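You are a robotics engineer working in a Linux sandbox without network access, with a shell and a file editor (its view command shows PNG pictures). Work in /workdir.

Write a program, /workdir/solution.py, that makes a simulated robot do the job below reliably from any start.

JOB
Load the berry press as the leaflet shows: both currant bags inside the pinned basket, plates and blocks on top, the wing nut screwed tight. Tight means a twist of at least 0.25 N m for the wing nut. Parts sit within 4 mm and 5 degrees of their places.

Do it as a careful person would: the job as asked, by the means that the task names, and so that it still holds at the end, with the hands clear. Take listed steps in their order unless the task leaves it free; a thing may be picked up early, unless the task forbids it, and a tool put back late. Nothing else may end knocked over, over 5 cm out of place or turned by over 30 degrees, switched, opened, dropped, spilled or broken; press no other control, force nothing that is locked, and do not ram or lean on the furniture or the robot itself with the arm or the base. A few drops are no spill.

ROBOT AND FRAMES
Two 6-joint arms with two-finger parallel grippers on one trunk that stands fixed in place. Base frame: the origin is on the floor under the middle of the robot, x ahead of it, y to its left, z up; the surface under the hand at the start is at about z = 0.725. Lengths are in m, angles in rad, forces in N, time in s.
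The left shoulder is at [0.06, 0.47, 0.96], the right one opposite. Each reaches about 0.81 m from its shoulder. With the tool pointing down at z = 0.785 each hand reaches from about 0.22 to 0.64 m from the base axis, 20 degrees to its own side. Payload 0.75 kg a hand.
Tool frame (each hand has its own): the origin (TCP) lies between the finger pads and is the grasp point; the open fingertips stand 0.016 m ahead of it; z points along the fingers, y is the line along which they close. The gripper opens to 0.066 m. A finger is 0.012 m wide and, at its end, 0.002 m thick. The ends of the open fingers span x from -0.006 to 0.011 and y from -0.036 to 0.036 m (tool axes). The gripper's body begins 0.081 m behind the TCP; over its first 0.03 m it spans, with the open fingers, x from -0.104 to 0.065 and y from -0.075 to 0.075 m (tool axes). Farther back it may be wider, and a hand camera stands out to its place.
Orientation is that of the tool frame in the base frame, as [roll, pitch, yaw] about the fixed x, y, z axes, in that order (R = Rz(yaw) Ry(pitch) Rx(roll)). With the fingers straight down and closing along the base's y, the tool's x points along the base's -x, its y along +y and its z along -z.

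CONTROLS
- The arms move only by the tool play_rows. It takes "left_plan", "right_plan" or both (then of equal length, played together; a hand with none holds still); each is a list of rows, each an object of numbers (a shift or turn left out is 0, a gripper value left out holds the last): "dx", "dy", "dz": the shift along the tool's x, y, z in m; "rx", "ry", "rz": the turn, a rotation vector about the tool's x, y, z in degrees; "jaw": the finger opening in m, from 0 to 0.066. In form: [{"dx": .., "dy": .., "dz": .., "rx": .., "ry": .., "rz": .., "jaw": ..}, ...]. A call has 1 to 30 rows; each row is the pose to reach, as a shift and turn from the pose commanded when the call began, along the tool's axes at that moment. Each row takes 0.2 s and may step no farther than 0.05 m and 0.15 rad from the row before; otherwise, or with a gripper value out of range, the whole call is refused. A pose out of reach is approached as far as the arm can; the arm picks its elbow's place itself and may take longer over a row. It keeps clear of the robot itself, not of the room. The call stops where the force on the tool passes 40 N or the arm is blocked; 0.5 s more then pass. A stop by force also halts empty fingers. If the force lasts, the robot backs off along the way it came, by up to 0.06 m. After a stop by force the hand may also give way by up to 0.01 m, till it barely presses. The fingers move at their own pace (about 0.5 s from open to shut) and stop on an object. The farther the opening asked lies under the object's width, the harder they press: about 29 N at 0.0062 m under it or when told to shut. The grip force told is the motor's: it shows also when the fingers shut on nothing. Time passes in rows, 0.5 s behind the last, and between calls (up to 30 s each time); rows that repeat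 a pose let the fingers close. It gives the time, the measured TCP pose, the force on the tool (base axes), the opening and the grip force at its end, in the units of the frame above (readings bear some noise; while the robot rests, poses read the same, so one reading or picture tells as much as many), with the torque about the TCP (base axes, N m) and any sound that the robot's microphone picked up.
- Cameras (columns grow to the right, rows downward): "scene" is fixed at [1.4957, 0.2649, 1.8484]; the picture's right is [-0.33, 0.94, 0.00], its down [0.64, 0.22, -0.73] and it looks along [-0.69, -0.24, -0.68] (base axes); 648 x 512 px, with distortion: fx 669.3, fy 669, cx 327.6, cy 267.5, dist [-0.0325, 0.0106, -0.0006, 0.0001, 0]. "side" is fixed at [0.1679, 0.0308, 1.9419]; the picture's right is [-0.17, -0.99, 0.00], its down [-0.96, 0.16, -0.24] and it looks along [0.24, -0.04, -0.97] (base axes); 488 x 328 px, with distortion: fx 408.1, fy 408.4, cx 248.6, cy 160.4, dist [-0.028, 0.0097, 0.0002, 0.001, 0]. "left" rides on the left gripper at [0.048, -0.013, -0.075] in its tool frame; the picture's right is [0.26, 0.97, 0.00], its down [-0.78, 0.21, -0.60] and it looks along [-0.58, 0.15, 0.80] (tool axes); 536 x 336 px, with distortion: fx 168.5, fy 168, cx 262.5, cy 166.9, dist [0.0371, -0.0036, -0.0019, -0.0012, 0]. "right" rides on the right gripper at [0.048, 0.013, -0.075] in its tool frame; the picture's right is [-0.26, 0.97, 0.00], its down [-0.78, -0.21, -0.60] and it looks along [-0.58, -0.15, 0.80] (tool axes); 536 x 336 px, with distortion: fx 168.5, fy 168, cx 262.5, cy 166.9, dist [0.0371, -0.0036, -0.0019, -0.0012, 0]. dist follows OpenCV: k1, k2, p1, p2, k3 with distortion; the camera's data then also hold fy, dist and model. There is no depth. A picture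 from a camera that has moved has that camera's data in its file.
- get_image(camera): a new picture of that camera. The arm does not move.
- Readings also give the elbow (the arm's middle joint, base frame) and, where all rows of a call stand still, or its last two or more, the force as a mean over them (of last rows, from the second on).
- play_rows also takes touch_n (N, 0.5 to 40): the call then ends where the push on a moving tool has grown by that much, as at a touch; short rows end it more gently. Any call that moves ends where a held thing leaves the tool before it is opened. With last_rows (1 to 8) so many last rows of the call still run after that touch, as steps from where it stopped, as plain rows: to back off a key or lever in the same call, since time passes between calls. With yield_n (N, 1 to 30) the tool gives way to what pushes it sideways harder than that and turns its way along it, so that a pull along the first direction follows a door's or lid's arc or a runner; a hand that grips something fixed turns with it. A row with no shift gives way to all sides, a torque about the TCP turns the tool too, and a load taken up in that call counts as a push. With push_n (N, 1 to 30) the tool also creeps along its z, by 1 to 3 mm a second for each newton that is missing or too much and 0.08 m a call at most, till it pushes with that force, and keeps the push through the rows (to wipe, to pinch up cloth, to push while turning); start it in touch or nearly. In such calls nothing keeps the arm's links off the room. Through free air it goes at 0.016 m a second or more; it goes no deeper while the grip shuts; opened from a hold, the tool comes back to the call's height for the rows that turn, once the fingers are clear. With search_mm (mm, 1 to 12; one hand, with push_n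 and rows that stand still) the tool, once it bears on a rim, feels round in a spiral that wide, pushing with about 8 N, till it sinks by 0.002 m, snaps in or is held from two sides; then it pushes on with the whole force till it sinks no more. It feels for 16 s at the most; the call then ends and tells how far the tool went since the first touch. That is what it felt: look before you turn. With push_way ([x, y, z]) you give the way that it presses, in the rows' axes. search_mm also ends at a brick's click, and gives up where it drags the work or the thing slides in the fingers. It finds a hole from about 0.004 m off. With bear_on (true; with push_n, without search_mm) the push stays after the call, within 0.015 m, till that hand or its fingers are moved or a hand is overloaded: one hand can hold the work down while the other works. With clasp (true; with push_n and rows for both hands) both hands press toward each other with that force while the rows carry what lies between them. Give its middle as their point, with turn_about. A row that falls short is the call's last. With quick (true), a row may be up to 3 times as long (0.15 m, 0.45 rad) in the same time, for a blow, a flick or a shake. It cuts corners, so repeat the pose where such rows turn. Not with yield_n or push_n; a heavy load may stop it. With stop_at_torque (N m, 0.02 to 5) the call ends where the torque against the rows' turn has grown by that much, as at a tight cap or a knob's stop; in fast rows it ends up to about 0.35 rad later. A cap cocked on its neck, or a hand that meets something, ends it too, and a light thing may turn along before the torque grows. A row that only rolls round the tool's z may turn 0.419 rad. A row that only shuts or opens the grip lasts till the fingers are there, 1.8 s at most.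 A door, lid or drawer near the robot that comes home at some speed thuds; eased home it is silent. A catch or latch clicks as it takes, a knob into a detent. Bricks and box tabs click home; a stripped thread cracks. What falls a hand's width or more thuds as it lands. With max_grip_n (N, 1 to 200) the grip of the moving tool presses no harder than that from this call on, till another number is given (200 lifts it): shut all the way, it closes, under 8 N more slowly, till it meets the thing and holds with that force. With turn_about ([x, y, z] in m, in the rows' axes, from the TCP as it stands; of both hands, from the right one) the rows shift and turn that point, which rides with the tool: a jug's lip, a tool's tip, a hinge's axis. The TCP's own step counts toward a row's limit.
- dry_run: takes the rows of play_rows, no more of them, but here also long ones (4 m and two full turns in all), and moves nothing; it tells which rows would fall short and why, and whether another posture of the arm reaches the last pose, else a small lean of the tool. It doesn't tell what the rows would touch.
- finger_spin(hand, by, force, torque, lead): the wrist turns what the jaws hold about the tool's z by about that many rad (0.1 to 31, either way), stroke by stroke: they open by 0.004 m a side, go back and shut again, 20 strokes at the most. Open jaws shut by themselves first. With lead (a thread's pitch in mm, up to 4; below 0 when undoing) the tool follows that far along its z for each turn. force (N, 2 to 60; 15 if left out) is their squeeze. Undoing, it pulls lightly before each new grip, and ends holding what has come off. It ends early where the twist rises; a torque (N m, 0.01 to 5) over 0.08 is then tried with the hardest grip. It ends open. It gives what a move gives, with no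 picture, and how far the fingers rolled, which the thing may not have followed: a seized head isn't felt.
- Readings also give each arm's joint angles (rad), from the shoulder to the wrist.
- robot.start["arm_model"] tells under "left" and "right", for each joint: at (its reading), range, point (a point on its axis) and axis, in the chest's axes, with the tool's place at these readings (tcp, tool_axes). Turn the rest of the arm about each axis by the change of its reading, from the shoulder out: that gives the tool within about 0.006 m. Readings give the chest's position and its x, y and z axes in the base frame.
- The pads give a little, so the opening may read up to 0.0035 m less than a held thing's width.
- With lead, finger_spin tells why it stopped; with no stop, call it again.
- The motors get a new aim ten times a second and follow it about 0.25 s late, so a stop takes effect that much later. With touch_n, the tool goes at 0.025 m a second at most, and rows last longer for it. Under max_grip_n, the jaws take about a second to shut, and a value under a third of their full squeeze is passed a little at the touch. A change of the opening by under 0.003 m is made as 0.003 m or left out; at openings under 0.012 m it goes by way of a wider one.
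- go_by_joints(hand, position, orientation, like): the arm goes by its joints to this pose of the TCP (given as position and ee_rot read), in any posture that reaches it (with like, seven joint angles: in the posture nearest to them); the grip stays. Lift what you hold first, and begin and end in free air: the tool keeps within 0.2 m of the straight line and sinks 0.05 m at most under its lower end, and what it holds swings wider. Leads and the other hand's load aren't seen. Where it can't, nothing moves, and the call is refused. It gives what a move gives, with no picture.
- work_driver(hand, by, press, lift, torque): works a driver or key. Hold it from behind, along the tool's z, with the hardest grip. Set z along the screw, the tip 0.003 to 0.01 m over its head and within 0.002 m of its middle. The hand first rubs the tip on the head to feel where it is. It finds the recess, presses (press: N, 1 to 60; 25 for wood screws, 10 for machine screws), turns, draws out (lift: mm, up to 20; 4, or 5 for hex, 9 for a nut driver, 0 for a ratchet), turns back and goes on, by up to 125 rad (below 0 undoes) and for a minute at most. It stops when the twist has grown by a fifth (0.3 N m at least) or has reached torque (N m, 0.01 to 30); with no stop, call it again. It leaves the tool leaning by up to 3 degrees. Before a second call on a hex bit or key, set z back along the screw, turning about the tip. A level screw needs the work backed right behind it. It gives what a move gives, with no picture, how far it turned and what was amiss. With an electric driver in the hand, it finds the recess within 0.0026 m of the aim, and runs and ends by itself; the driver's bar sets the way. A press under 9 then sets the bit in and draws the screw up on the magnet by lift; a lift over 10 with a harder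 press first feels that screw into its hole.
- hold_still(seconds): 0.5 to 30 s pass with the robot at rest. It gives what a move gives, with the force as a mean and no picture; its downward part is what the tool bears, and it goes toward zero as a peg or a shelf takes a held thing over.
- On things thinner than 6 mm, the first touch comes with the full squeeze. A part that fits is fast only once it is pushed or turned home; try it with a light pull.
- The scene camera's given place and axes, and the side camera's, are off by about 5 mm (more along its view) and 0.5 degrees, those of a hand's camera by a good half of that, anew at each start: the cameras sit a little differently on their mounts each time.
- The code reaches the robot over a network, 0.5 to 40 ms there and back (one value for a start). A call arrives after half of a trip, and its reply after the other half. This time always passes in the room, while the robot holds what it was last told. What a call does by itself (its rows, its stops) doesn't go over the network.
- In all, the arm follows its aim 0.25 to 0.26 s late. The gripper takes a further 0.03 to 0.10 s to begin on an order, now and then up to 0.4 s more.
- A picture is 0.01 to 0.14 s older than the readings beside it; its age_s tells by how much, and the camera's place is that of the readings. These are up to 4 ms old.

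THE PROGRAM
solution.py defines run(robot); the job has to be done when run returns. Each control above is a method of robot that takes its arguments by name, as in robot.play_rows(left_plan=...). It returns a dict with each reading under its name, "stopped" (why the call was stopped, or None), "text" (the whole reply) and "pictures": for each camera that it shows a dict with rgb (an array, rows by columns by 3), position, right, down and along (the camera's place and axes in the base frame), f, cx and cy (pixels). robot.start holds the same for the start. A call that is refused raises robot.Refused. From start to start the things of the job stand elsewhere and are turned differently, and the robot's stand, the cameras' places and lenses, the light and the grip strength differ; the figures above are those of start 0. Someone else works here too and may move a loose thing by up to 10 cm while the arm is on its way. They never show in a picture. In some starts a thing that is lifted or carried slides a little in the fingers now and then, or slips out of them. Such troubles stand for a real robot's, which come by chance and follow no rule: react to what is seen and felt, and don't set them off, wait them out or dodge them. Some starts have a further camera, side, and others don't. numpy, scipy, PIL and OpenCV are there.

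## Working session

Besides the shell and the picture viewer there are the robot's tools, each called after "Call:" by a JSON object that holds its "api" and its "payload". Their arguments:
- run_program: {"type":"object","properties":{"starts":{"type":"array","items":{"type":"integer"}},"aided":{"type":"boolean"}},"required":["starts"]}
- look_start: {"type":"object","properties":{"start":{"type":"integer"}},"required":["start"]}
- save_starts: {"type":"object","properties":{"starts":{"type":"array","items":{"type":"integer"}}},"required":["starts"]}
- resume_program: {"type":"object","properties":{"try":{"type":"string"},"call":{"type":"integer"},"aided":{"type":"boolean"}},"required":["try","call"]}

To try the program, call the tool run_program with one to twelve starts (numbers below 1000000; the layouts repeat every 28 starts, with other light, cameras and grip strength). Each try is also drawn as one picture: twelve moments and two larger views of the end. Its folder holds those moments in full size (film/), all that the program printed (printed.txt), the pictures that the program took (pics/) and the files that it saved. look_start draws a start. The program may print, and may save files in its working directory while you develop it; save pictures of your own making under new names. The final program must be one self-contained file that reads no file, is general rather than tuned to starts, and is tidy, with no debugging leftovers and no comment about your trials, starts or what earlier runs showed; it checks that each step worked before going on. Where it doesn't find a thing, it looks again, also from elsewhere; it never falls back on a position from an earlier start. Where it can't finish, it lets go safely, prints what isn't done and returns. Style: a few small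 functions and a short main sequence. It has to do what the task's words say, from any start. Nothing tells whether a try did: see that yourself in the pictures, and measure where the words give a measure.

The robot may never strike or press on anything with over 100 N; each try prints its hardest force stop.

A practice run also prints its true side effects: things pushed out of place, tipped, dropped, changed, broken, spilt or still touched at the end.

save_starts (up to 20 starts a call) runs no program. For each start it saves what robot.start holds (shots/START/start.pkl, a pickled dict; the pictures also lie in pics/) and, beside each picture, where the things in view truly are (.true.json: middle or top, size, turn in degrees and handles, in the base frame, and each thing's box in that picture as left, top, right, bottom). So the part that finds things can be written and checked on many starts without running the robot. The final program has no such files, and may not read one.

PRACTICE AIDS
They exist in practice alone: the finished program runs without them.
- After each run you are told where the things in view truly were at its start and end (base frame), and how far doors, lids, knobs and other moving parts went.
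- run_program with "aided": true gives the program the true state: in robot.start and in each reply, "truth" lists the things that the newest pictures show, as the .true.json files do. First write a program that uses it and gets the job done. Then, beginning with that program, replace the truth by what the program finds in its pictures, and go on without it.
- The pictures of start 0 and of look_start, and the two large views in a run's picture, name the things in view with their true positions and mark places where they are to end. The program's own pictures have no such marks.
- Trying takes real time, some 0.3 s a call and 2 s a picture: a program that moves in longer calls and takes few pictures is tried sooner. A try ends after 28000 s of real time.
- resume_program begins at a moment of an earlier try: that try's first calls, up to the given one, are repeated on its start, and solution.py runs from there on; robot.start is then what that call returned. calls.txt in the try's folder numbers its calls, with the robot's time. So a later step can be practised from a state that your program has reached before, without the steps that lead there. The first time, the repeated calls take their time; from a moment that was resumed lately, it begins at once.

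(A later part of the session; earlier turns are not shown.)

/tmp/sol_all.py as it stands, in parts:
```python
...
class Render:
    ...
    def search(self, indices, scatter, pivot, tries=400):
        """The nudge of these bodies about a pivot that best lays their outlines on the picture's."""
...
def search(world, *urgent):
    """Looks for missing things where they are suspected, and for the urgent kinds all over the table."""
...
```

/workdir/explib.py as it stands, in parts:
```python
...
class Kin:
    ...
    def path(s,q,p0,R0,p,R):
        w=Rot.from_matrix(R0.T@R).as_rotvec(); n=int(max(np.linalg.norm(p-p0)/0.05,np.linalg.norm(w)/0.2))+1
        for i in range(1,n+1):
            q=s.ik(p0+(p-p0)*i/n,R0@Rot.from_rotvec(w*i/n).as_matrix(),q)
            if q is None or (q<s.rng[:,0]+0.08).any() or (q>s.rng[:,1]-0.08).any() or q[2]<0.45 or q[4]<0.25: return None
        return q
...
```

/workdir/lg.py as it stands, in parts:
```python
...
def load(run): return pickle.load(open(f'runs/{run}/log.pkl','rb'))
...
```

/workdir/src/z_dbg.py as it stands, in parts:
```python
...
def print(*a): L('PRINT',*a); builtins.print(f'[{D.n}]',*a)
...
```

Call:
{"api": "run_program", "payload": {"starts": [299,300,301,302,303,304,305,306,307,308,309,310], "aided": false}}

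```text
start 299: the program ran to its end; ended at 1911 s after 1185 calls; force stops 0; side effects: none; picture: runs/045_start299/film.png
truly, at the start (base frame, m): berry press middle [0.558, 0.007, 0.812], turned -84.0 degrees; black-banded basket half middle [0.547, 0.259, 0.775], turned -90.0 degrees; green-banded basket half middle [0.38, 0.299, 0.775], turned -1.0 degrees; currant bag middle [0.485, -0.196, 0.761], turned -151.0 degrees; pressing plate middle [0.635, -0.39, 0.742], turned 40.0 degrees; pressing block middle [0.354, 0.048, 0.737], turned -160.0 degrees; locking pin middle [0.679, 0.354, 0.733], turned -90.0 degrees; currant bag middle [0.306, -0.05, 0.761], turned 161.0 degrees; pressing plate middle [0.37, -0.352, 0.742], turned 121.0 degrees; pressing block middle [0.336, -0.177, 0.737], turned -33.0 degrees; locking pin middle [0.432, 0.2, 0.733], turned -64.0 degrees; wing nut middle [0.697, 0.482, 0.745], turned -82.0 degrees
truly, at the end (base frame, m): berry press middle [0.385, -0.008, 0.812], turned -95.0 degrees; black-banded basket half middle [0.423, -0.01, 0.809], turned -95.0 degrees; green-banded basket half middle [0.366, -0.006, 0.809], turned 85.0 degrees; currant bag middle [0.426, -0.01, 0.795], turned -95.0 degrees; pressing plate middle [0.427, -0.01, 0.848], turned -95.0 degrees; pressing block middle [0.394, -0.028, 0.871], turned 87.0 degrees; locking pin middle [0.401, 0.069, 0.848], turned 18.0 degrees; currant bag middle [0.362, -0.004, 0.795], turned 85.0 degrees; pressing plate middle [0.363, -0.006, 0.848], turned 85.0 degrees; pressing block middle [0.395, 0.012, 0.871], turned -93.0 degrees; locking pin middle [0.387, -0.084, 0.848], turned 21.0 degrees; wing nut middle [0.394, -0.009, 0.902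], turned -135.0 degrees; pin holder middle [0.44, 0.385, 0.742], turned 0.0 degrees
Trying again: the left arm was stopped: stopped in row 5 (left hand): the held thing left the tool; the commanded pose is now the measured one
Trying again: the right arm was stopped: stopped in row 5 (right hand): the held thing left the tool; the commanded pose is now the measured one
Trying again: the left arm was stopped: stopped in row 8 (left hand): the held thing left the tool; the commanded pose is now the measured one

start 300: the program ran to its end; ended at 1532 s after 1011 calls; force stops 0; side effects: none; picture: runs/045_start300/film.png
truly, at the start (base frame, m): berry press middle [0.496, -0.006, 0.812], turned -96.0 degrees; black-banded basket half middle [0.405, 0.199, 0.775], turned 149.0 degrees; green-banded basket half middle [0.457, 0.514, 0.775], turned 150.0 degrees; currant bag middle [0.567, -0.236, 0.761], turned -133.0 degrees; pressing plate middle [0.578, -0.425, 0.742], turned 58.0 degrees; pressing block middle [0.316, -0.194, 0.737], turned -145.0 degrees; locking pin middle [0.272, 0.207, 0.733], turned -159.0 degrees; currant bag middle [0.441, -0.177, 0.761], turned 26.0 degrees; pressing plate middle [0.434, -0.377, 0.742], turned 80.0 degrees; pressing block middle [0.398, -0.271, 0.737], turned -101.0 degrees; locking pin middle [0.603, 0.169, 0.733], turned -70.0 degrees; wing nut middle [0.636, 0.388, 0.745], turned -63.0 degrees
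truly, at the end (base frame, m): berry press middle [0.378, 0.005, 0.812], turned -86.0 degrees; black-banded basket half middle [0.416, 0.007, 0.809], turned -87.0 degrees; green-banded basket half middle [0.359, 0.004, 0.809], turned 93.0 degrees; currant bag middle [0.421, 0.009, 0.795], turned -86.0 degrees; pressing plate middle [0.42, 0.008, 0.848], turned -87.0 degrees; pressing block middle [0.39, -0.014, 0.871], turned -87.0 degrees; locking pin middle [0.392, -0.071, 0.848], turned 57.0 degrees; currant bag middle [0.356, 0.005, 0.795], turned 95.0 degrees; pressing plate middle [0.357, 0.006, 0.848], turned 93.0 degrees; pressing block middle [0.386, 0.028, 0.871], turned 92.0 degrees; locking pin middle [0.383, 0.082, 0.848], turned -5.0 degrees; wing nut middle [0.387, 0.006, 0.902], turned -117.0 degrees; pin holder middle [0.39, 0.385, 0.742], turned 0.0 degrees

start 301: the program ran to its end; ended at 1688 s after 1062 calls; force stops 0; side effects: none; picture: runs/045_start301/film.png
truly, at the start (base frame, m): berry press middle [0.397, -0.037, 0.812], turned -88.0 degrees; black-banded basket half middle [0.25, 0.188, 0.775], turned 82.0 degrees; green-banded basket half middle [0.436, 0.196, 0.775], turned -9.0 degrees; currant bag middle [0.548, -0.389, 0.761], turned -88.0 degrees; pressing plate middle [0.377, -0.217, 0.742], turned -52.0 degrees; pressing block middle [0.251, -0.197, 0.737], turned 145.0 degrees; locking pin middle [0.359, 0.119, 0.733], turned -90.0 degrees; currant bag middle [0.353, -0.343, 0.761], turned -159.0 degrees; pressing plate middle [0.29, -0.47, 0.742], turned 75.0 degrees; pressing block middle [0.444, -0.367, 0.737], turned -180.0 degrees; locking pin middle [0.317, 0.316, 0.754], turned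 -155.0 degrees; wing nut middle [0.493, 0.332, 0.745], turned -118.0 degrees; pin holder middle [0.278, 0.356, 0.742], turned -23.0 degrees; leaflet middle [0.679, -0.08, 0.858], turned -80.0 degrees
truly, at the end (base frame, m): berry press middle [0.397, -0.037, 0.812], turned -88.0 degrees; black-banded basket half middle [0.435, -0.036, 0.809], turned -88.0 degrees; green-banded basket half middle [0.378, -0.039, 0.809], turned 92.0 degrees; currant bag middle [0.44, -0.035, 0.795], turned -87.0 degrees; pressing plate middle [0.438, -0.036, 0.848], turned -89.0 degrees; pressing block middle [0.409, -0.057, 0.871], turned 92.0 degrees; locking pin middle [0.41, -0.115, 0.848], turned 156.0 degrees; currant bag middle [0.374, -0.038, 0.795], turned 92.0 degrees; pressing plate middle [0.376, -0.037, 0.848], turned 92.0 degrees; pressing block middle [0.405, -0.016, 0.871], turned 92.0 degrees; locking pin middle [0.403, 0.039, 0.848], turned 46.0 degrees; wing nut middle [0.407, -0.036, 0.902], turned 112.0 degrees; pin holder middle [0.278, 0.356, 0.742], turned -23.0 degrees
Trying again: the bag is not where it was

start 302: the program ran to its end; ended at 1564 s after 1047 calls; force stops 0; side effects: none; picture: runs/045_start302/film.png
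truly, at the start (base frame, m): berry press middle [0.434, -0.092, 0.812], turned -87.0 degrees; black-banded basket half middle [0.535, 0.141, 0.775], turned -88.0 degrees; green-banded basket half middle [0.426, 0.131, 0.775], turned 89.0 degrees; currant bag middle [0.534, -0.309, 0.761], turned -94.0 degrees; pressing plate middle [0.661, -0.463, 0.742], turned -167.0 degrees; pressing block middle [0.319, -0.298, 0.737], turned -16.0 degrees; locking pin middle [0.264, 0.093, 0.733], turned -6.0 degrees; currant bag middle [0.441, -0.294, 0.761], turned 53.0 degrees; pressing plate middle [0.452, -0.486, 0.742], turned 74.0 degrees; pressing block middle [0.632, -0.305, 0.737], turned 64.0 degrees; locking pin middle [0.296, 0.19, 0.733], turned -4.0 degrees; wing nut middle [0.607, 0.315, 0.745], turned 166.0 degrees; pin holder middle [0.39, 0.285, 0.742], turned 0.0 degrees; leaflet middle [0.757, -0.005, 0.858], turned -101.0 degrees
truly, at the end (base frame, m): berry press middle [0.362, -0.039, 0.812], turned -91.0 degrees; black-banded basket half middle [0.4, -0.04, 0.809], turned -91.0 degrees; green-banded basket half middle [0.343, -0.039, 0.809], turned 89.0 degrees; currant bag middle [0.403, -0.04, 0.795], turned -92.0 degrees; pressing plate middle [0.404, -0.04, 0.848], turned -91.0 degrees; pressing block middle [0.371, -0.019, 0.871], turned 89.0 degrees; locking pin middle [0.37, -0.116, 0.848], turned 85.0 degrees; currant bag middle [0.34, -0.04, 0.795], turned 88.0 degrees; pressing plate middle [0.34, -0.039, 0.848], turned 89.0 degrees; pressing block middle [0.373, -0.06, 0.871], turned 89.0 degrees; locking pin middle [0.374, 0.038, 0.848], turned -25.0 degrees; wing nut middle [0.372, -0.04, 0.902], turned 111.0 degrees; pin holder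 middle [0.39, 0.285, 0.742], turned 0.0 degrees

start 303: the program ran to its end; ended at 1695 s after 1115 calls; force stops 0; side effects: none; picture: runs/045_start303/film.png
truly, at the start (base frame, m): berry press middle [0.471, -0.009, 0.812], turned -87.0 degrees; black-banded basket half middle [0.591, 0.241, 0.775], turned -76.0 degrees; green-banded basket half middle [0.345, 0.218, 0.775], turned 145.0 degrees; currant bag middle [0.691, -0.283, 0.761], turned 41.0 degrees; pressing plate middle [0.513, -0.382, 0.742], turned 13.0 degrees; pressing block middle [0.281, -0.091, 0.737], turned 157.0 degrees; locking pin middle [0.29, 0.366, 0.733], turned 129.0 degrees; currant bag middle [0.442, -0.21, 0.761], turned 81.0 degrees; pressing plate middle [0.56, -0.227, 0.742], turned 175.0 degrees; pressing block middle [0.332, -0.353, 0.737], turned -109.0 degrees; locking pin middle [0.71, 0.356, 0.733], turned -75.0 degrees; wing nut middle [0.506, 0.397, 0.745], turned -95.0 degrees; pin holder middle [0.39, 0.385, 0.742], turned 0.0 degrees
truly, at the end (base frame, m): berry press middle [0.401, 0.029, 0.812], turned -87.0 degrees; black-banded basket half middle [0.44, 0.031, 0.809], turned -88.0 degrees; green-banded basket half middle [0.383, 0.027, 0.809], turned 93.0 degrees; currant bag middle [0.443, 0.033, 0.795], turned -86.0 degrees; pressing plate middle [0.38, 0.026, 0.848], turned 92.0 degrees; pressing block middle [0.409, 0.05, 0.871], turned -84.0 degrees; locking pin middle [0.415, -0.047, 0.848], turned 57.0 degrees; currant bag middle [0.38, 0.028, 0.795], turned 92.0 degrees; pressing plate middle [0.442, 0.032, 0.848], turned -88.0 degrees; pressing block middle [0.412, 0.008, 0.871], turned 94.0 degrees; locking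 pin middle [0.408, 0.106, 0.848], turned 13.0 degrees; wing nut middle [0.411, 0.03, 0.902], turned 50.0 degrees; pin holder middle [0.39, 0.385, 0.742], turned 0.0 degrees
Trying again: the press is not where it was

start 304: the program ran to its end; ended at 1635 s after 1053 calls; force stops 0; side effects: none; picture: runs/045_start304/film.png
truly, at the start (base frame, m): berry press middle [0.484, 0.034, 0.812], turned -91.0 degrees; black-banded basket half middle [0.66, 0.369, 0.775], turned 100.0 degrees; green-banded basket half middle [0.48, 0.205, 0.775], turned -176.0 degrees; currant bag middle [0.555, -0.227, 0.761], turned 92.0 degrees; pressing plate middle [0.588, -0.392, 0.742], turned -59.0 degrees; pressing block middle [0.417, -0.445, 0.737], turned 103.0 degrees; locking pin middle [0.348, 0.459, 0.733], turned -79.0 degrees; currant bag middle [0.415, -0.187, 0.761], turned 158.0 degrees; pressing plate middle [0.281, -0.128, 0.742], turned 164.0 degrees; pressing block middle [0.326, -0.359, 0.737], turned 127.0 degrees; locking pin middle [0.344, 0.247, 0.733], turned -79.0 degrees; wing nut middle [0.506, 0.381, 0.745], turned -92.0 degrees
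truly, at the end (base frame, m): berry press middle [0.369, 0.022, 0.812], turned -87.0 degrees; black-banded basket half middle [0.408, 0.025, 0.809], turned -87.0 degrees; green-banded basket half middle [0.35, 0.021, 0.809], turned 93.0 degrees; currant bag middle [0.348, 0.021, 0.795], turned 94.0 degrees; pressing plate middle [0.411, 0.026, 0.848], turned -86.0 degrees; pressing block middle [0.379, 0.043, 0.871], turned -86.0 degrees; locking pin middle [0.383, -0.055, 0.848], turned 89.0 degrees; currant bag middle [0.41, 0.024, 0.795], turned -87.0 degrees; pressing plate middle [0.349, 0.021, 0.848], turned 93.0 degrees; pressing block middle [0.382, 0.003, 0.871], turned -85.0 degrees; locking pin middle [0.374, 0.1, 0.848], turned 29.0 degrees; wing nut middle [0.378, 0.023, 0.902], turned 33.0 degrees; pin holder middle [0.39, 0.385, 0.742], turned 0.0 degrees

start 305: the program ran to its end; ended at 1573 s after 1033 calls; force stops 0; side effects: none; picture: runs/045_start305/film.png
truly, at the start (base frame, m): berry press middle [0.424, 0.011, 0.812], turned -90.0 degrees; black-banded basket half middle [0.536, 0.242, 0.775], turned 79.0 degrees; green-banded basket half middle [0.341, 0.218, 0.775], turned -20.0 degrees; currant bag middle [0.679, -0.322, 0.761], turned -168.0 degrees; pressing plate middle [0.576, -0.259, 0.742], turned 95.0 degrees; pressing block middle [0.39, -0.156, 0.737], turned 116.0 degrees; locking pin middle [0.291, 0.336, 0.733], turned 66.0 degrees; currant bag middle [0.452, -0.269, 0.761], turned -92.0 degrees; pressing plate middle [0.35, -0.366, 0.742], turned 169.0 degrees; pressing block middle [0.295, -0.15, 0.737], turned -178.0 degrees; locking pin middle [0.386, 0.323, 0.733], turned -94.0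 degrees; wing nut middle [0.548, 0.407, 0.745], turned -134.0 degrees; pin holder middle [0.39, 0.385, 0.742], turned 0.0 degrees
truly, at the end (base frame, m): berry press middle [0.382, 0.007, 0.812], turned -86.0 degrees; black-banded basket half middle [0.42, 0.01, 0.809], turned -87.0 degrees; green-banded basket half middle [0.363, 0.006, 0.809], turned 94.0 degrees; currant bag middle [0.424, 0.011, 0.795], turned -85.0 degrees; pressing plate middle [0.359, 0.006, 0.848], turned 93.0 degrees; pressing block middle [0.391, -0.012, 0.871], turned 95.0 degrees; locking pin middle [0.386, 0.085, 0.848], turned 2.0 degrees; currant bag middle [0.36, 0.005, 0.795], turned 95.0 degrees; pressing plate middle [0.423, 0.012, 0.848], turned -87.0 degrees; pressing block middle [0.39, 0.029, 0.871], turned 95.0 degrees; locking pin middle [0.397, -0.068, 0.848], turned 91.0 degrees; wing nut middle [0.391, 0.008, 0.902], turned 34.0 degrees; pin holder middle [0.39, 0.385, 0.742], turned 0.0 degrees

start 306: the program ran to its end; ended at 1613 s after 1050 calls; force stops 0; side effects: none; picture: runs/045_start306/film.png
truly, at the start (base frame, m): berry press middle [0.49, -0.057, 0.812], turned -98.0 degrees; black-banded basket half middle [0.482, 0.159, 0.775], turned 158.0 degrees; green-banded basket half middle [0.309, 0.189, 0.775], turned -90.0 degrees; currant bag middle [0.664, -0.138, 0.761], turned -95.0 degrees; pressing plate middle [0.511, -0.282, 0.742], turned 64.0 degrees; pressing block middle [0.529, -0.411, 0.737], turned -63.0 degrees; locking pin middle [0.333, 0.319, 0.733], turned 84.0 degrees; currant bag middle [0.356, -0.336, 0.761], turned -104.0 degrees; pressing plate middle [0.673, -0.41, 0.742], turned 156.0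 degrees; pressing block middle [0.311, -0.164, 0.737], turned 103.0 degrees; locking pin middle [0.319, 0.361, 0.733], turned -169.0 degrees; wing nut middle [0.636, 0.424, 0.745], turned 175.0 degrees; pin holder middle [0.44, 0.335, 0.742], turned 0.0 degrees
truly, at the end (base frame, m): berry press middle [0.394, 0.003, 0.812], turned -98.0 degrees; black-banded basket half middle [0.432, -0.002, 0.809], turned -98.0 degrees; green-banded basket half middle [0.375, 0.005, 0.809], turned 82.0 degrees; currant bag middle [0.437, -0.001, 0.795], turned -97.0 degrees; pressing plate middle [0.435, -0.001, 0.848], turned -98.0 degrees; pressing block middle [0.402, -0.017, 0.871], turned -97.0 degrees; locking pin middle [0.413, 0.078, 0.848], turned -18.0 degrees; currant bag middle [0.372, 0.006, 0.795], turned 84.0 degrees; pressing plate middle [0.373, 0.007, 0.848], turned 82.0 degrees; pressing block middle [0.405, 0.024, 0.871], turned 84.0 degrees; locking pin middle [0.394, -0.075, 0.848], turned 80.0 degrees; wing nut middle [0.403, 0.002, 0.902], turned 103.0 degrees; pin holder middle [0.44, 0.335, 0.742], turned 0.0 degrees

start 307: the program ran to its end; ended at 1879 s after 1178 calls; force stops 3, the hardest at 40 N; side effects: none; picture: runs/045_start307/film.png
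truly, at the start (base frame, m): berry press middle [0.415, -0.14, 0.812], turned -1.0 degrees; black-banded basket half middle [0.479, 0.083, 0.775], turned 115.0 degrees; green-banded basket half middle [0.339, 0.08, 0.775], turned 91.0 degrees; currant bag middle [0.49, -0.575, 0.761], turned -155.0 degrees; pressing plate middle [0.628, -0.383, 0.742], turned 93.0 degrees; pressing block middle [0.243, -0.053, 0.737], turned -73.0 degrees; locking pin middle [0.501, 0.226, 0.733], turned 32.0 degrees; currant bag middle [0.265, -0.495, 0.761], turned 132.0 degrees; pressing plate middle [0.407, -0.406, 0.742], turned -17.0 degrees; pressing block middle [0.228, -0.191, 0.737], turned 36.0 degrees; locking pin middle [0.312, 0.208, 0.733], turned -113.0 degrees; wing nut middle [0.486, 0.35, 0.745], turned -129.0 degrees; pin holder middle [0.34, 0.285, 0.742], turned 0.0 degrees; leaflet middle [0.704, -0.035, 0.858], turned -97.0 degrees
truly, at the end (base frame, m): berry press middle [0.377, -0.038, 0.812], turned -11.0 degrees; black-banded basket half middle [0.385, -0.001, 0.809], turned -11.0 degrees; green-banded basket half middle [0.374, -0.057, 0.809], turned 169.0 degrees; currant bag middle [0.385, 0.004, 0.795], turned -10.0 degrees; pressing plate middle [0.385, 0.003, 0.848], turned -11.0 degrees; pressing block middle [0.399, -0.031, 0.871], turned 169.0 degrees; locking pin middle [0.455, -0.043, 0.848], turned -25.0 degrees; currant bag middle [0.373, -0.06, 0.795], turned 170.0 degrees; pressing plate middle [0.373, -0.061, 0.848], turned 170.0 degrees; pressing block middle [0.359, -0.026, 0.871], turned -10.0 degrees; locking pin middle [0.304, -0.014, 0.848], turned 72.0 degrees; wing nut middle [0.379, -0.029, 0.902], turned 129.0 degrees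; pin holder middle [0.34, 0.285, 0.742], turned 0.0 degrees
Trying again: the black is not where it was
Trying again: the right arm was stopped: stopped in row 6 (right hand): the force on the tool passed its limit at 40 N (the readings are from after the stop); the commanded pose is now the measured one
Trying again: the right arm was stopped: stopped in row 7 (right hand): the force on the tool passed its limit at 40 N (the readings are from after the stop); the commanded pose is now the measured one
Trying again: the right arm was stopped: stopped in row 7 (right hand): the force on the tool passed its limit at 40 N (the readings are from after the stop); the commanded pose is now the measured one

start 308: the program ran to its end; ended at 1812 s after 1151 calls; force stops 0; side effects: none; picture: runs/045_start308/film.png
truly, at the start (base frame, m): berry press middle [0.55, -0.1, 0.812], turned -90.0 degrees; black-banded basket half middle [0.61, 0.106, 0.775], turned -90.0 degrees; green-banded basket half middle [0.483, 0.11, 0.775], turned 81.0 degrees; currant bag middle [0.652, -0.367, 0.761], turned -13.0 degrees; pressing plate middle [0.753, -0.478, 0.742], turned -63.0 degrees; pressing block middle [0.442, -0.258, 0.737], turned -126.0 degrees; locking pin middle [0.384, 0.198, 0.733], turned 11.0 degrees; currant bag middle [0.384, -0.152, 0.761], turned 90.0 degrees; pressing plate middle [0.547, -0.343, 0.742], turned -97.0 degrees; pressing block middle [0.403, -0.335, 0.737], turned -89.0 degrees; locking pin middle [0.596, 0.251, 0.733], turned 90.0 degrees; wing nut middle [0.472, 0.419, 0.745], turned -24.0 degrees; pin holder middle [0.49, 0.285, 0.742], turned 0.0 degrees
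truly, at the end (base frame, m): berry press middle [0.428, -0.019, 0.812], turned -102.0 degrees; black-banded basket half middle [0.465, -0.025, 0.809], turned -102.0 degrees; green-banded basket half middle [0.409, -0.013, 0.809], turned 78.0 degrees; currant bag middle [0.406, -0.015, 0.795], turned 79.0 degrees; pressing plate middle [0.407, -0.013, 0.848], turned 77.0 degrees; pressing block middle [0.433, -0.041, 0.871], turned -102.0 degrees; locking pin middle [0.453, 0.056, 0.848], turned -16.0 degrees; currant bag middle [0.469, -0.027, 0.795], turned -102.0 degrees; pressing plate middle [0.468, -0.026, 0.848], turned -101.0 degrees; pressing block middle [0.44, 0.001, 0.871], turned 80.0 degrees; locking pin middle [0.421, -0.094, 0.848], turned 73.0 degrees; wing nut middle [0.437, -0.021, 0.902], turned 60.0 degrees; pin holder middle [0.49, 0.285, 0.742], turned 0.0 degrees

start 309: the program ran to its end; ended at 1695 s after 1105 calls; force stops 0; side effects: none; picture: runs/045_start309/film.png
truly, at the start (base frame, m): berry press middle [0.434, -0.083, 0.812], turned -102.0 degrees; black-banded basket half middle [0.402, 0.119, 0.775], turned 165.0 degrees; green-banded basket half middle [0.503, 0.314, 0.775], turned -22.0 degrees; currant bag middle [0.277, -0.477, 0.761], turned 150.0 degrees; pressing plate middle [0.456, -0.339, 0.742], turned 92.0 degrees; pressing block middle [0.39, -0.502, 0.737], turned -21.0 degrees; locking pin middle [0.217, 0.237, 0.733], turned 141.0 degrees; currant bag middle [0.35, -0.26, 0.761], turned 159.0 degrees; pressing plate middle [0.57, -0.454, 0.742], turned -134.0 degrees; pressing block middle [0.242, -0.112, 0.737], turned 122.0 degrees; locking pin middle [0.593, 0.104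, 0.733], turned -169.0 degrees; wing nut middle [0.283, 0.39, 0.745], turned 126.0 degrees; pin holder middle [0.34, 0.285, 0.742], turned 0.0 degrees; leaflet middle [0.731, -0.114, 0.858], turned -90.0 degrees
truly, at the end (base frame, m): berry press middle [0.362, -0.043, 0.812], turned -108.0 degrees; black-banded basket half middle [0.399, -0.055, 0.809], turned -108.0 degrees; green-banded basket half middle [0.343, -0.037, 0.809], turned 72.0 degrees; currant bag middle [0.342, -0.037, 0.795], turned 72.0 degrees; pressing plate middle [0.403, -0.055, 0.848], turned -110.0 degrees; pressing block middle [0.366, -0.066, 0.871], turned 74.0 degrees; locking pin middle [0.347, -0.119, 0.848], turned 67.0 degrees; currant bag middle [0.402, -0.055, 0.795], turned -108.0 degrees; pressing plate middle [0.34, -0.038, 0.848], turned 72.0 degrees; pressing block middle [0.379, -0.026, 0.871], turned -105.0 degrees; locking pin middle [0.396, 0.027, 0.848], turned -9.0 degrees; wing nut middle [0.371, -0.046, 0.902], turned -176.0 degrees; pin holder middle [0.34, 0.285, 0.742], turned 0.0 degrees
Trying again: the pin has shifted
Trying again: the right arm was stopped: stopped in row 6 (right hand): the held thing left the tool; the commanded pose is now the measured one

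start 310: the program ran to its end; ended at 696 s after 294 calls; force stops 0; side effects: none; picture: runs/045_start310/film.png
truly, at the start (base frame, m): berry press middle [0.555, -0.106, 0.812], turned -98.0 degrees; black-banded basket half middle [0.587, 0.092, 0.775], turned -159.0 degrees; green-banded basket half middle [0.435, 0.124, 0.775], turned 87.0 degrees; currant bag middle [0.533, -0.337, 0.761], turned -107.0 degrees; pressing plate middle [0.466, -0.501, 0.742], turned 86.0 degrees; pressing block middle [0.344, 0.065, 0.737], turned 2.0 degrees; locking pin middle [0.472, 0.379, 0.733], turned -77.0 degrees; currant bag middle [0.751, -0.326, 0.761], turned 0.0 degrees; pressing plate middle [0.413, -0.346, 0.742], turned 179.0 degrees; pressing block middle [0.629, -0.447, 0.737], turned -172.0 degrees; locking pin middle [0.619, 0.192, 0.733], turned 110.0 degrees; wing nut middle [0.327, 0.3, 0.745], turned -159.0 degrees; pin holder middle [0.44, 0.285, 0.742], turned 0.0 degrees
truly, at the end (base frame, m): berry press middle [0.362, -0.037, 0.812], turned -103.0 degrees; black-banded basket half middle [0.681, -0.038, 0.762], turned -162.0 degrees; green-banded basket half middle [0.435, 0.124, 0.775], turned 87.0 degrees; currant bag middle [0.402, -0.047, 0.795], turned -102.0 degrees; pressing plate middle [0.466, -0.501, 0.742], turned 86.0 degrees; pressing block middle [0.323, 0.122, 0.737], turned -40.0 degrees; locking pin middle [0.472, 0.379, 0.733], turned -77.0 degrees; currant bag middle [0.341, -0.033, 0.795], turned 78.0 degrees; pressing plate middle [0.413, -0.346, 0.742], turned 179.0 degrees; pressing block middle [0.629, -0.447, 0.737], turned -172.0 degrees; locking pin middle [0.619, 0.192, 0.733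], turned 110.0 degrees; wing nut middle [0.327, 0.3, 0.745], turned -159.0 degrees; pin holder middle [0.44, 0.285, 0.742], turned 0.0 degrees
Trying again: the left arm was stopped: stopped in row 19 (left hand): the held thing left the tool; the commanded pose is now the measured one
Trying again: no way to bring the black to its place
Trying again: no way to bring the black to its place
Trying again: no way to bring the black to its place
Trying again: no way to bring the black to its place
Trying again: no way to bring the black to its place
Trying again: no way to bring the black to its place
Not done: no way to bring the black to its place. Still to go in: black, green, pin, pin, plate, plate, block, block, nut. Nut tight: False.
```

View /workdir/runs/045_start310/film.png

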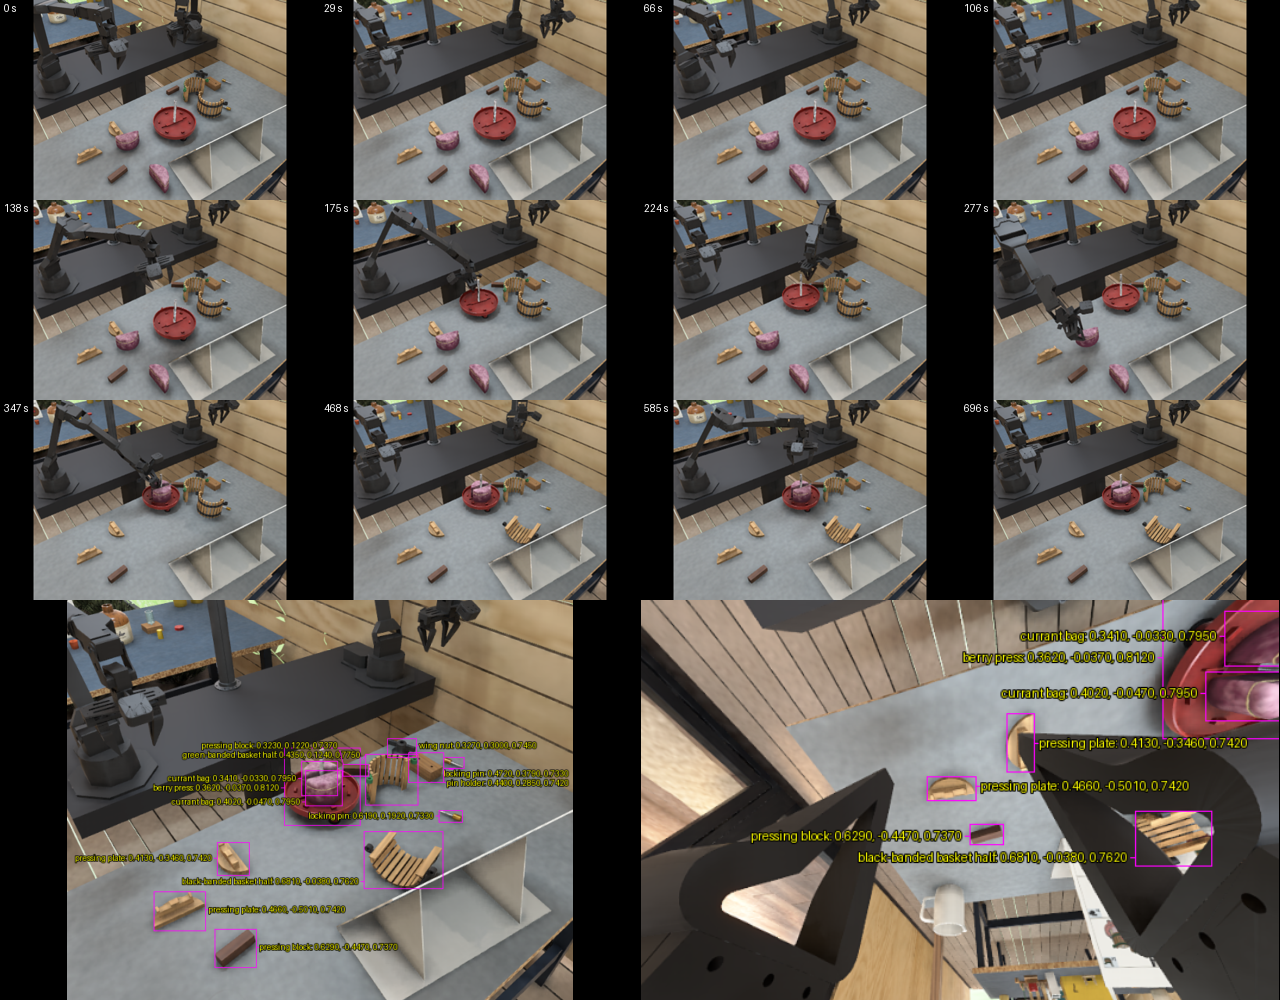

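```bash
cd /workdir; ls runs/045_start310/pics | wc -l; ls runs/045_start310/pics | tail -70 | grep png | tr '\n' ' '; sed -n '225,294p' runs/045_start310/calls.txt | awk '{printf "%s:%s:%s ", $1,$2,substr($4,1,4)}'
```

```text
238
245_left.png 247_left.png 250_left.png 252_left.png 254_left.png 256_left.png 258_left.png 261_left.png 263_left.png 265_left.png 267_left.png 269_left.png 273_right.png 275_right.png 277_right.png 279_right.png 282_right.png 286_right.png 288_right.png 290_right.png 295_right.png 297_right.png 299_right.png 303_right.png 305_right.png 308_right.png 312_right.png 314_right.png 316_right.png 320_right.png 323_right.png 325_right.png 329_right.png 331_right.png 333_right.png 225:508.5:play 226:508.5:get_ 227:514.2:play 228:514.2:get_ 229:519.5:play 230:519.5:get_ 231:525.6:play 232:530.9:play 233:531.0:get_ 234:536.4:play 235:536.4:get_ 236:542.8:play 237:542.8:get_ 238:548.3:play 239:548.3:get_ 240:554.3:play 241:554.4:get_ 242:556.5:play 243:558.2:play 244:564.5:play 245:564.5:get_ 246:571.1:play 247:571.1:get_ 248:575.4:play 249:575.4:get_ 250:577.4:play 251:579.1:play 252:585.5:play 253:585.5:get_ 254:592.0:play 255:592.0:get_ 256:596.5:play 257:596.6:get_ 258:598.6:play 259:600.3:play 260:606.9:play 261:606.9:get_ 262:613.4:play 263:613.4:get_ 264:617.9:play 265:618.0:get_ 266:620.0:play 267:621.7:play 268:628.1:play 269:628.1:get_ 270:634.6:play 271:634.7:get_ 272:639.2:play 273:639.2:get_ 274:641.2:play 275:642.9:play 276:649.5:play 277:649.5:get_ 278:656.0:play 279:656.0:get_ 280:660.5:play 281:660.5:get_ 282:662.6:play 283:664.3:play 284:670.9:play 285:670.9:get_ 286:677.4:play 287:677.4:get_ 288:681.9:play 289:682.0:get_ 290:684.1:play 291:685.8:play 292:692.3:play 293:694.4:play 294:696.5:play 
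```

```bash
cd /workdir; sed -n '160,215p' runs/045_start310/calls.txt | awk '{printf "%s:%s:%s ", $1,$2,substr($4,1,4)}'; echo; python - <<'EOF'
import json,glob,os
for f in sorted(glob.glob('/workdir/runs/045_start310/pics/*.json')):
    n=int(os.path.basename(f)[:3])
    if 180<n<240:
        d=json.load(open(f)); print(os.path.basename(f),[round(x,3) for x in d['position']],[round(x,2) for x in d['along']])
EOF
cat dev/fin.py | head -30; cat mont.py | head -20
```

```text
160:343.2:get_ 161:344.9:play 162:345.0:get_ 163:346.6:play 164:346.6:get_ 165:348.6:play 166:348.6:get_ 167:350.9:play 168:352.6:play 169:352.6:get_ 170:359.5:play 171:362.9:play 172:362.9:get_ 173:369.4:play 174:369.4:get_ 175:376.5:play 176:382.4:play 177:382.4:get_ 178:391.2:play 179:395.2:play 180:395.2:get_ 181:396.7:play 182:396.7:get_ 183:398.1:play 184:399.5:play 185:401.0:play 186:401.7:go_b 187:401.8:get_ 188:407.5:play 189:408.3:go_b 190:409.6:play 191:411.4:play 192:418.1:play 193:418.1:get_ 194:425.1:play 195:425.8:play 196:425.8:get_ 197:431.2:play 198:431.2:get_ 199:434.0:play 200:434.0:get_ 201:438.7:play 202:438.7:get_ 203:444.0:play 204:444.1:get_ 205:450.0:play 206:450.0:get_ 207:455.2:play 208:455.2:get_ 209:461.5:play 210:461.5:get_ 211:467.6:play 212:467.6:get_ 213:473.6:play 214:473.6:get_ 215:478.7:play 
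181_right.json [0.649, -0.328, 0.847] [0.94, -0.07, -0.33]
187_right.json [0.65, -0.327, 0.851] [0.94, -0.08, -0.34]
190_right.json [0.304, -0.133, 0.953] [0.28, 0.9, -0.33]
192_right.json [0.319, -0.133, 0.9] [0.25, 0.9, -0.36]
194_right.json [0.322, -0.134, 0.882] [0.25, 0.9, -0.37]
197_right.json [0.323, -0.134, 0.871] [0.25, 0.9, -0.36]
199_right.json [0.323, -0.132, 0.875] [0.25, 0.88, -0.4]
202_right.json [0.321, -0.131, 0.928] [0.24, 0.89, -0.4]
205_right.json [0.356, -0.007, 1.052] [0.28, -0.49, -0.83]
208_right.json [0.339, -0.062, 1.051] [0.48, 0.34, -0.81]
211_left.json [0.502, 0.144, 1.038] [0.74, -0.07, -0.67]
215_left.json [0.568, 0.064, 0.956] [-0.18, -0.12, -0.98]
217_left.json [0.567, 0.062, 0.93] [-0.17, -0.12, -0.98]
222_left.json [0.566, 0.061, 0.929] [-0.18, -0.11, -0.98]
229_left.json [0.346, 0.033, 1.031] [0.48, -0.56, -0.68]
232_left.json [0.309, -0.042, 1.045] [0.49, 0.34, -0.81]
234_left.json [0.469, 0.102, 0.988] [0.75, 0.12, -0.65]
236_left.json [0.468, 0.102, 0.984] [0.74, 0.13, -0.66]
238_left.json [0.209, 0.109, 1.045] [0.59, -0.25, -0.77]
from rep import *
import sys,glob
def rel(TT):
    P=[T for k,T,_ in TT if k=='press']
    if not P: return 'no press'
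    out=[]
    for k,T,t in sorted(TT,key=lambda x:list(COUNTS).index(x[0])):
        R=inv(P[0])@T
        if k in('press','leaflet','holder') or norm(R[:2,3])>.1: continue
        y=(t['yaw']-heading(P[0])/DEG+90)%180-90
        c=apply(inv(P[0]),np.array([t['centre']]))[0]*1000
        out.append(f"{k[:3]}({R[0,3]*1000:.0f},{R[1,3]*1000:.0f},{c[2]:.0f};{y:.0f},{t.get('tilt',0):.0f})")
    return ' '.join(out)
if __name__=='__main__':
    run=sys.argv[1]
    ns=sorted(int(f[-7:-4]) for f in glob.glob(f'runs/{run}/dbg/*.pkl'))
    for n in ([int(a) for a in sys.argv[2:]] or ns[-1:]):
        d=pickle.load(open(f'runs/{run}/dbg/{n:03d}.pkl','rb')); print(n,rel(true_things(d['truth'])))
import sys,cv2,numpy as np
def mont(files,out,cols,scale=1.0,label=True):
    ims=[cv2.imread(f) if isinstance(f,str) else f for f in files]
    ims=[cv2.resize(i,None,fx=scale,fy=scale,interpolation=cv2.INTER_CUBIC if scale>1 else cv2.INTER_AREA) for i in ims]
    h=max(i.shape[0] for i in ims);w=max(i.shape[1] for i in ims)
    rows=(len(ims)+cols-1)//cols
    M=np.zeros((rows*h,cols*w,3),np.uint8)
    for k,i in enumerate(ims):
        r,c=divmod(k,cols);M[r*h:r*h+i.shape[0],c*w:c*w+i.shape[1]]=i
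        if label and isinstance(files[k],str): cv2.putText(M,files[k][-34:],(c*w+3,r*h+12),0,0.4,(0,255,255),1)
    cv2.imwrite(out,M)
if __name__=='__main__':
    mont(sys.argv[4:],sys.argv[1],int(sys.argv[2]),float(sys.argv[3]))
```

```bash
cd /workdir; P=runs/045_start310/pics; python mont.py v/a.png 3 1 $P/211_left.png $P/215_left.png $P/217_left.png $P/222_left.png $P/234_left.png $P/333_right.png; ls runs/045_start310/film; grep -n "" runs/045_start310/printed.txt | head -3 | cut -c1-200
```

```text
00_0s.png
01_29s.png
02_66s.png
03_106s.png
04_138s.png
05_175s.png
06_224s.png
07_277s.png
08_347s.png
09_468s.png
10_585s.png
11_696s.png
1:Trying again: the left arm was stopped: stopped in row 19 (left hand): the held thing left the tool; the commanded pose is now the measured one
2:Trying again: no way to bring the black to its place
3:Trying again: no way to bring the black to its place
```

View /workdir/v/a.png

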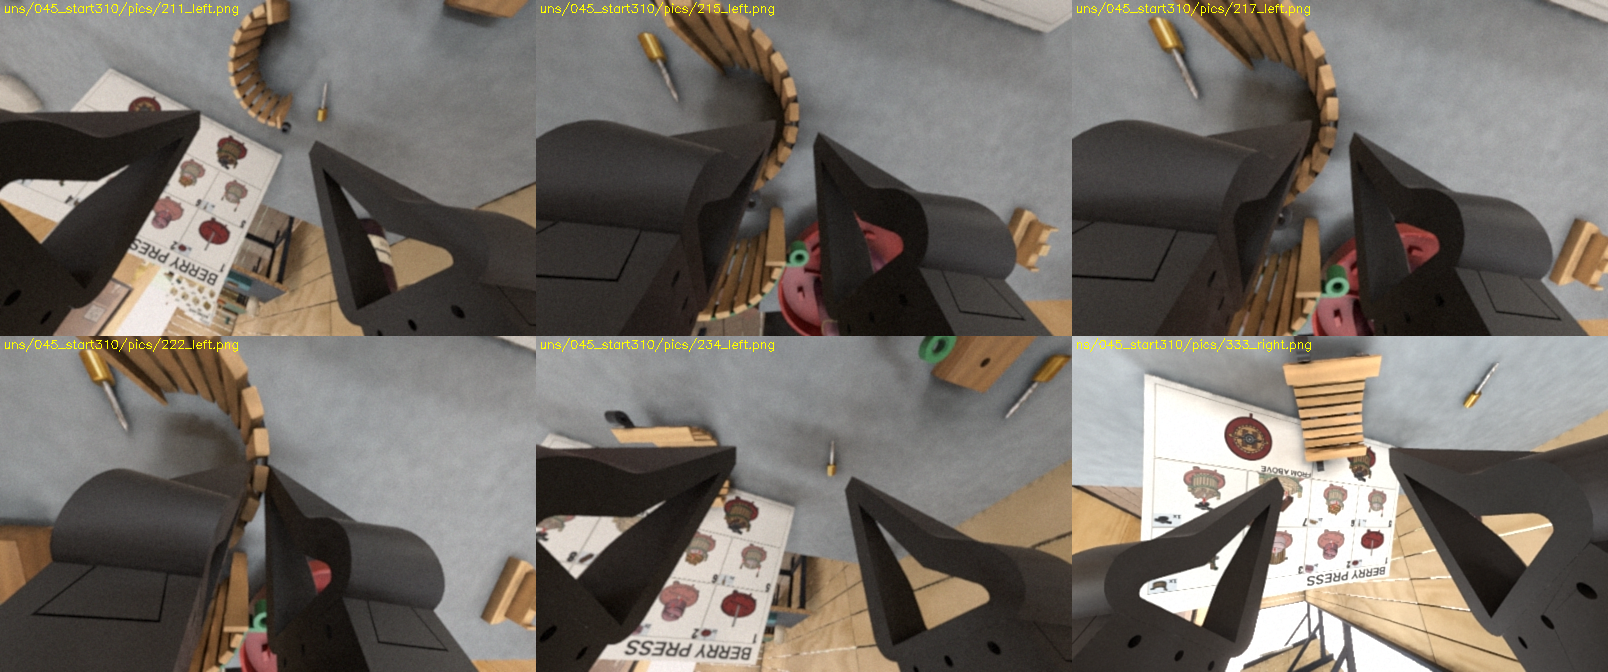

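```bash
cd /workdir; ls runs | sed 's/_start.*//' | sort | uniq -c | awk '{printf "%s:%s ",$2,$1}'; echo; python - <<'EOF'
import glob,re,os
n=0;ns=0
for d in sorted(glob.glob('runs/0[2-4]*')):
    f=d+'/log.txt'
    if not os.path.exists(f): continue
    L=open(f).read().split('\n')
    if not any(l.startswith('survey') for l in L): continue
    n+=1; ev=[]; cur=None; k=0
    for i,l in enumerate(L):
        if l.startswith('>> take'): cur=l.split()[3]; k=0
        if re.match(r'\s*\d+ c\d+',l): k+=1
        if l.startswith('STOP') and 'left the tool' in l: ev.append(f"{cur}/{k}/r{re.search(r'row (.d*[0-9]*)',l).group(1)}")
    nd=[l[6:70] for l in L if l.startswith('PRINT Not')]
    if ev: ns+=1
    if ev or nd: print(d[5:],*ev,'|',*nd)
print(n,ns)
EOF
```

```text
002:1 004:1 005:2 006:1 007:1 009:2 010:2 011:1 012:1 013:6 014:6 015:1 016:1 017:1 018:1 019:1 020:2 021:8 022:12 023:12 024:12 025:1 026:12 027:12 028:12 029:12 030:12 031:12 032:12 033:12 034:4 035:1 036:1 037:12 038:12 039:12 040:1 041:8 042:1 043:12 044:1 045:12 
021_start112 | Not sure that the pin sits well.
021_start114 | Not sure that the block sits well.
021_start116 press/16/r1 pin/3/r10 | Not done: gave up on the step 'install'
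021_start119 plate/2/r3 plate/2/r3 |
022_start121 | Not done: no way to bring the bag to its place
022_start122 | Not sure that the bag sits well.
022_start123 | Not sure that the block sits well.
022_start124 | Not sure that the pin sits well. Not sure that the block sits well.
022_start125 | Not done: the green does not go down into its place
022_start126 | Not done: the step 'install' does not come to an end
022_start128 | Not done: not found: pin
022_start129 | Not done: no way to bring the bag to its place
023_start132 pin/2/r5 |
030_start205 | Not done: the green is not where it was. Still to go in: green, 
030_start207 block/3/r1 |
030_start209 pin/3/r13 |
030_start210 bag/3/r8 |
030_start212 black/3/r1 |
031_start221 plate/2/r5 block/2/r5 |
031_start223 bag/3/r9 pin/2/r5 |
032_start232 bag/2/r5 |
037_start252 plate/3/r8 |
037_start255 pin/2/r2 plate/2/r5 block/3/r17 |
037_start256 pin/2/r5 |
038_start265 nut/3/r6 |
038_start267 | Not sure that the bag sits well.
038_start268 nut/3/r22 |
038_start272 block/2/r5 |
038_start274 bag/2/r5 green/3/r6 | Not done: the green is not to be found. Still to go in: green, p
041_start1 | Not done: test over. Still to go in: pin, pin, plate, plate, blo
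041_start12 | Not done: test over. Still to go in: pin, pin, plate, plate, blo
041_start15 | Not done: test over. Still to go in: pin, pin, plate, plate, blo
041_start21 bag/2/r5 | Not done: test over. Still to go in: pin, pin, plate, plate, blo
041_start22 | Not done: test over. Still to go in: pin, pin, plate, plate, blo
041_start26 | Not done: test over. Still to go in: pin, pin, plate, plate, blo
041_start8 | Not done: test over. Still to go in: pin, pin, plate, plate, blo
041_start9 | Not done: test over. Still to go in: pin, pin, plate, plate, blo
043_start285 pin/3/r6 |
043_start293 pin/3/r13 pin/3/r11 plate/3/r12 plate/3/r19 block/3/r20 |
118 20
```

```bash
cd /workdir; rm -rf runs/045*/pics; cat dev/x_topple.py; cat dev/ed.py; cat src/y_truth.py; grep -h "^PRINT\|TOPPL" runs/041*/log.txt | cut -c1-110 | sort | uniq -c | sort -rn | head -20
```

```text
_s2,_i2=survey,install
def survey(w):
    _s2(w); best=None
    for t in w.known(*HALVES):
        ter=Terrain(w,[t]); land=t.T@shift(y=.066,z=.066)@turn(x=-np.pi/2)
        room=ter.room(apply(land,t.mesh.cloud)+[0,0,.004],.012); 
        o=options(w,t,[t.T],True)
        inside=(apply(land,t.mesh.cloud)[:,0].min()>.2)
        if o and (best is None or room+inside>best[0]): best=(room+inside,t,o[0])
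    _,t,o=best; arm=o.arm; L('TOPPLE',t.kind,best[0]); inspect(w,t); arm.jaw=0.0
    T=t.T@o.grasp.tool; T[:3,3]=apply(t.T,np.array([[0,.03,.098]]))[0]
    travel(w,arm,shift(z=.05)@T); w.look(arm); arm.line(T); d=t.T[:3,1]*.085
    arm.line(shift(*d)@T,.01,False); arm.line(shift(z=.08)@arm.true,free=False); w.lose(t,t.middle+d)
    return True
def install(w):
    if ('green',1) in w.placed: correction(w); raise Failure('test over')
    return _i2(w)
def sub(f,a,b,cnt=1):
    f=f if '/' in f else __import__('glob').glob('/workdir/src/'+f+'_*.py')[0]
    s=open(f).read(); assert a in s,(f,a); open(f,'w').write(s.replace(a,b,cnt))
def between(f,a,b,new):
    f=f if '/' in f else __import__('glob').glob('/workdir/src/'+f+'_*.py')[0]
    s=open(f).read(); i=s.index(a); j=s.index(b,i) if b else len(s); open(f,'w').write(s[:i]+new+s[j:])


NAME={'berry press':'press','black-banded basket half':'black','green-banded basket half':'green','currant bag':'bag','pressing plate':'plate','pressing block':'block','locking pin':'pin','wing nut':'nut','pin holder':'holder','leaflet':'leaflet'}
def true_pose(t):
    k=NAME[t['name']]; yaw=t['yaw']*DEG
    if k=='pin': return flat(*t['centre'][:2],yaw,t['centre'][2])@turn(x=t.get('tilt',0)*DEG)@shift(z=-.031)
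    if k=='leaflet': return flat(*t['centre'][:2],yaw+np.pi/2)@shift(x=-.094)
    return flat(*t['centre'][:2],yaw,t['centre'][2]-t['size'][2]/2)@shift(y=-dict(press=-.0095,black=.027,green=.027,plate=.031,bag=.0315).get(k,0))
def true_things(truth):
    if isinstance(truth,dict): truth=truth.get('things',[])
    return [(NAME[t['name']],true_pose(t),t) for t in truth if t['name'] in NAME]
def overlay(view,bodies,z=2,want=None):
    im=cv2.resize((view.rgb[...,::-1]*120).clip(0,255).astype('u1'),None,fx=z,fy=z,interpolation=cv2.INTER_CUBIC)
    r=Render(view,bodies)
    for k in (range(len(bodies)) if want is None else want):
        for u in r.edges(k,3).uv: cv2.circle(im,tuple(int(x) for x in (u+.5)*z),1 if z>2.5 else 0,(0,255,0),-1)
    return im
      8 PRINT Not done: test over. Still to go in: pin, pin, plate, plate, block, block, nut. Nut tight: False.
      1 TOPPLE green 1.0083888692208764
      1 TOPPLE green 1.0082637176377198
      1 TOPPLE green 0.9911560710964226
      1 TOPPLE green 0.9678093192895745
      1 TOPPLE black 1.0083210228562416
      1 TOPPLE black 1.0081260733620983
      1 TOPPLE black 0.9612254591401675
      1 TOPPLE black 0.95908268951277
      1 PRINT Trying again: the right arm was stopped: stopped in row 5 (right hand): the held thing left the tool; th
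      1 PRINT Trying again: the right arm was stopped: stopped in row 4 (right hand): the force on the tool passed its
      1 PRINT Trying again: the press is not where it was
      1 PRINT Trying again: the green is not where it was
      1 PRINT Trying again: it found no way there; nothing moved
```

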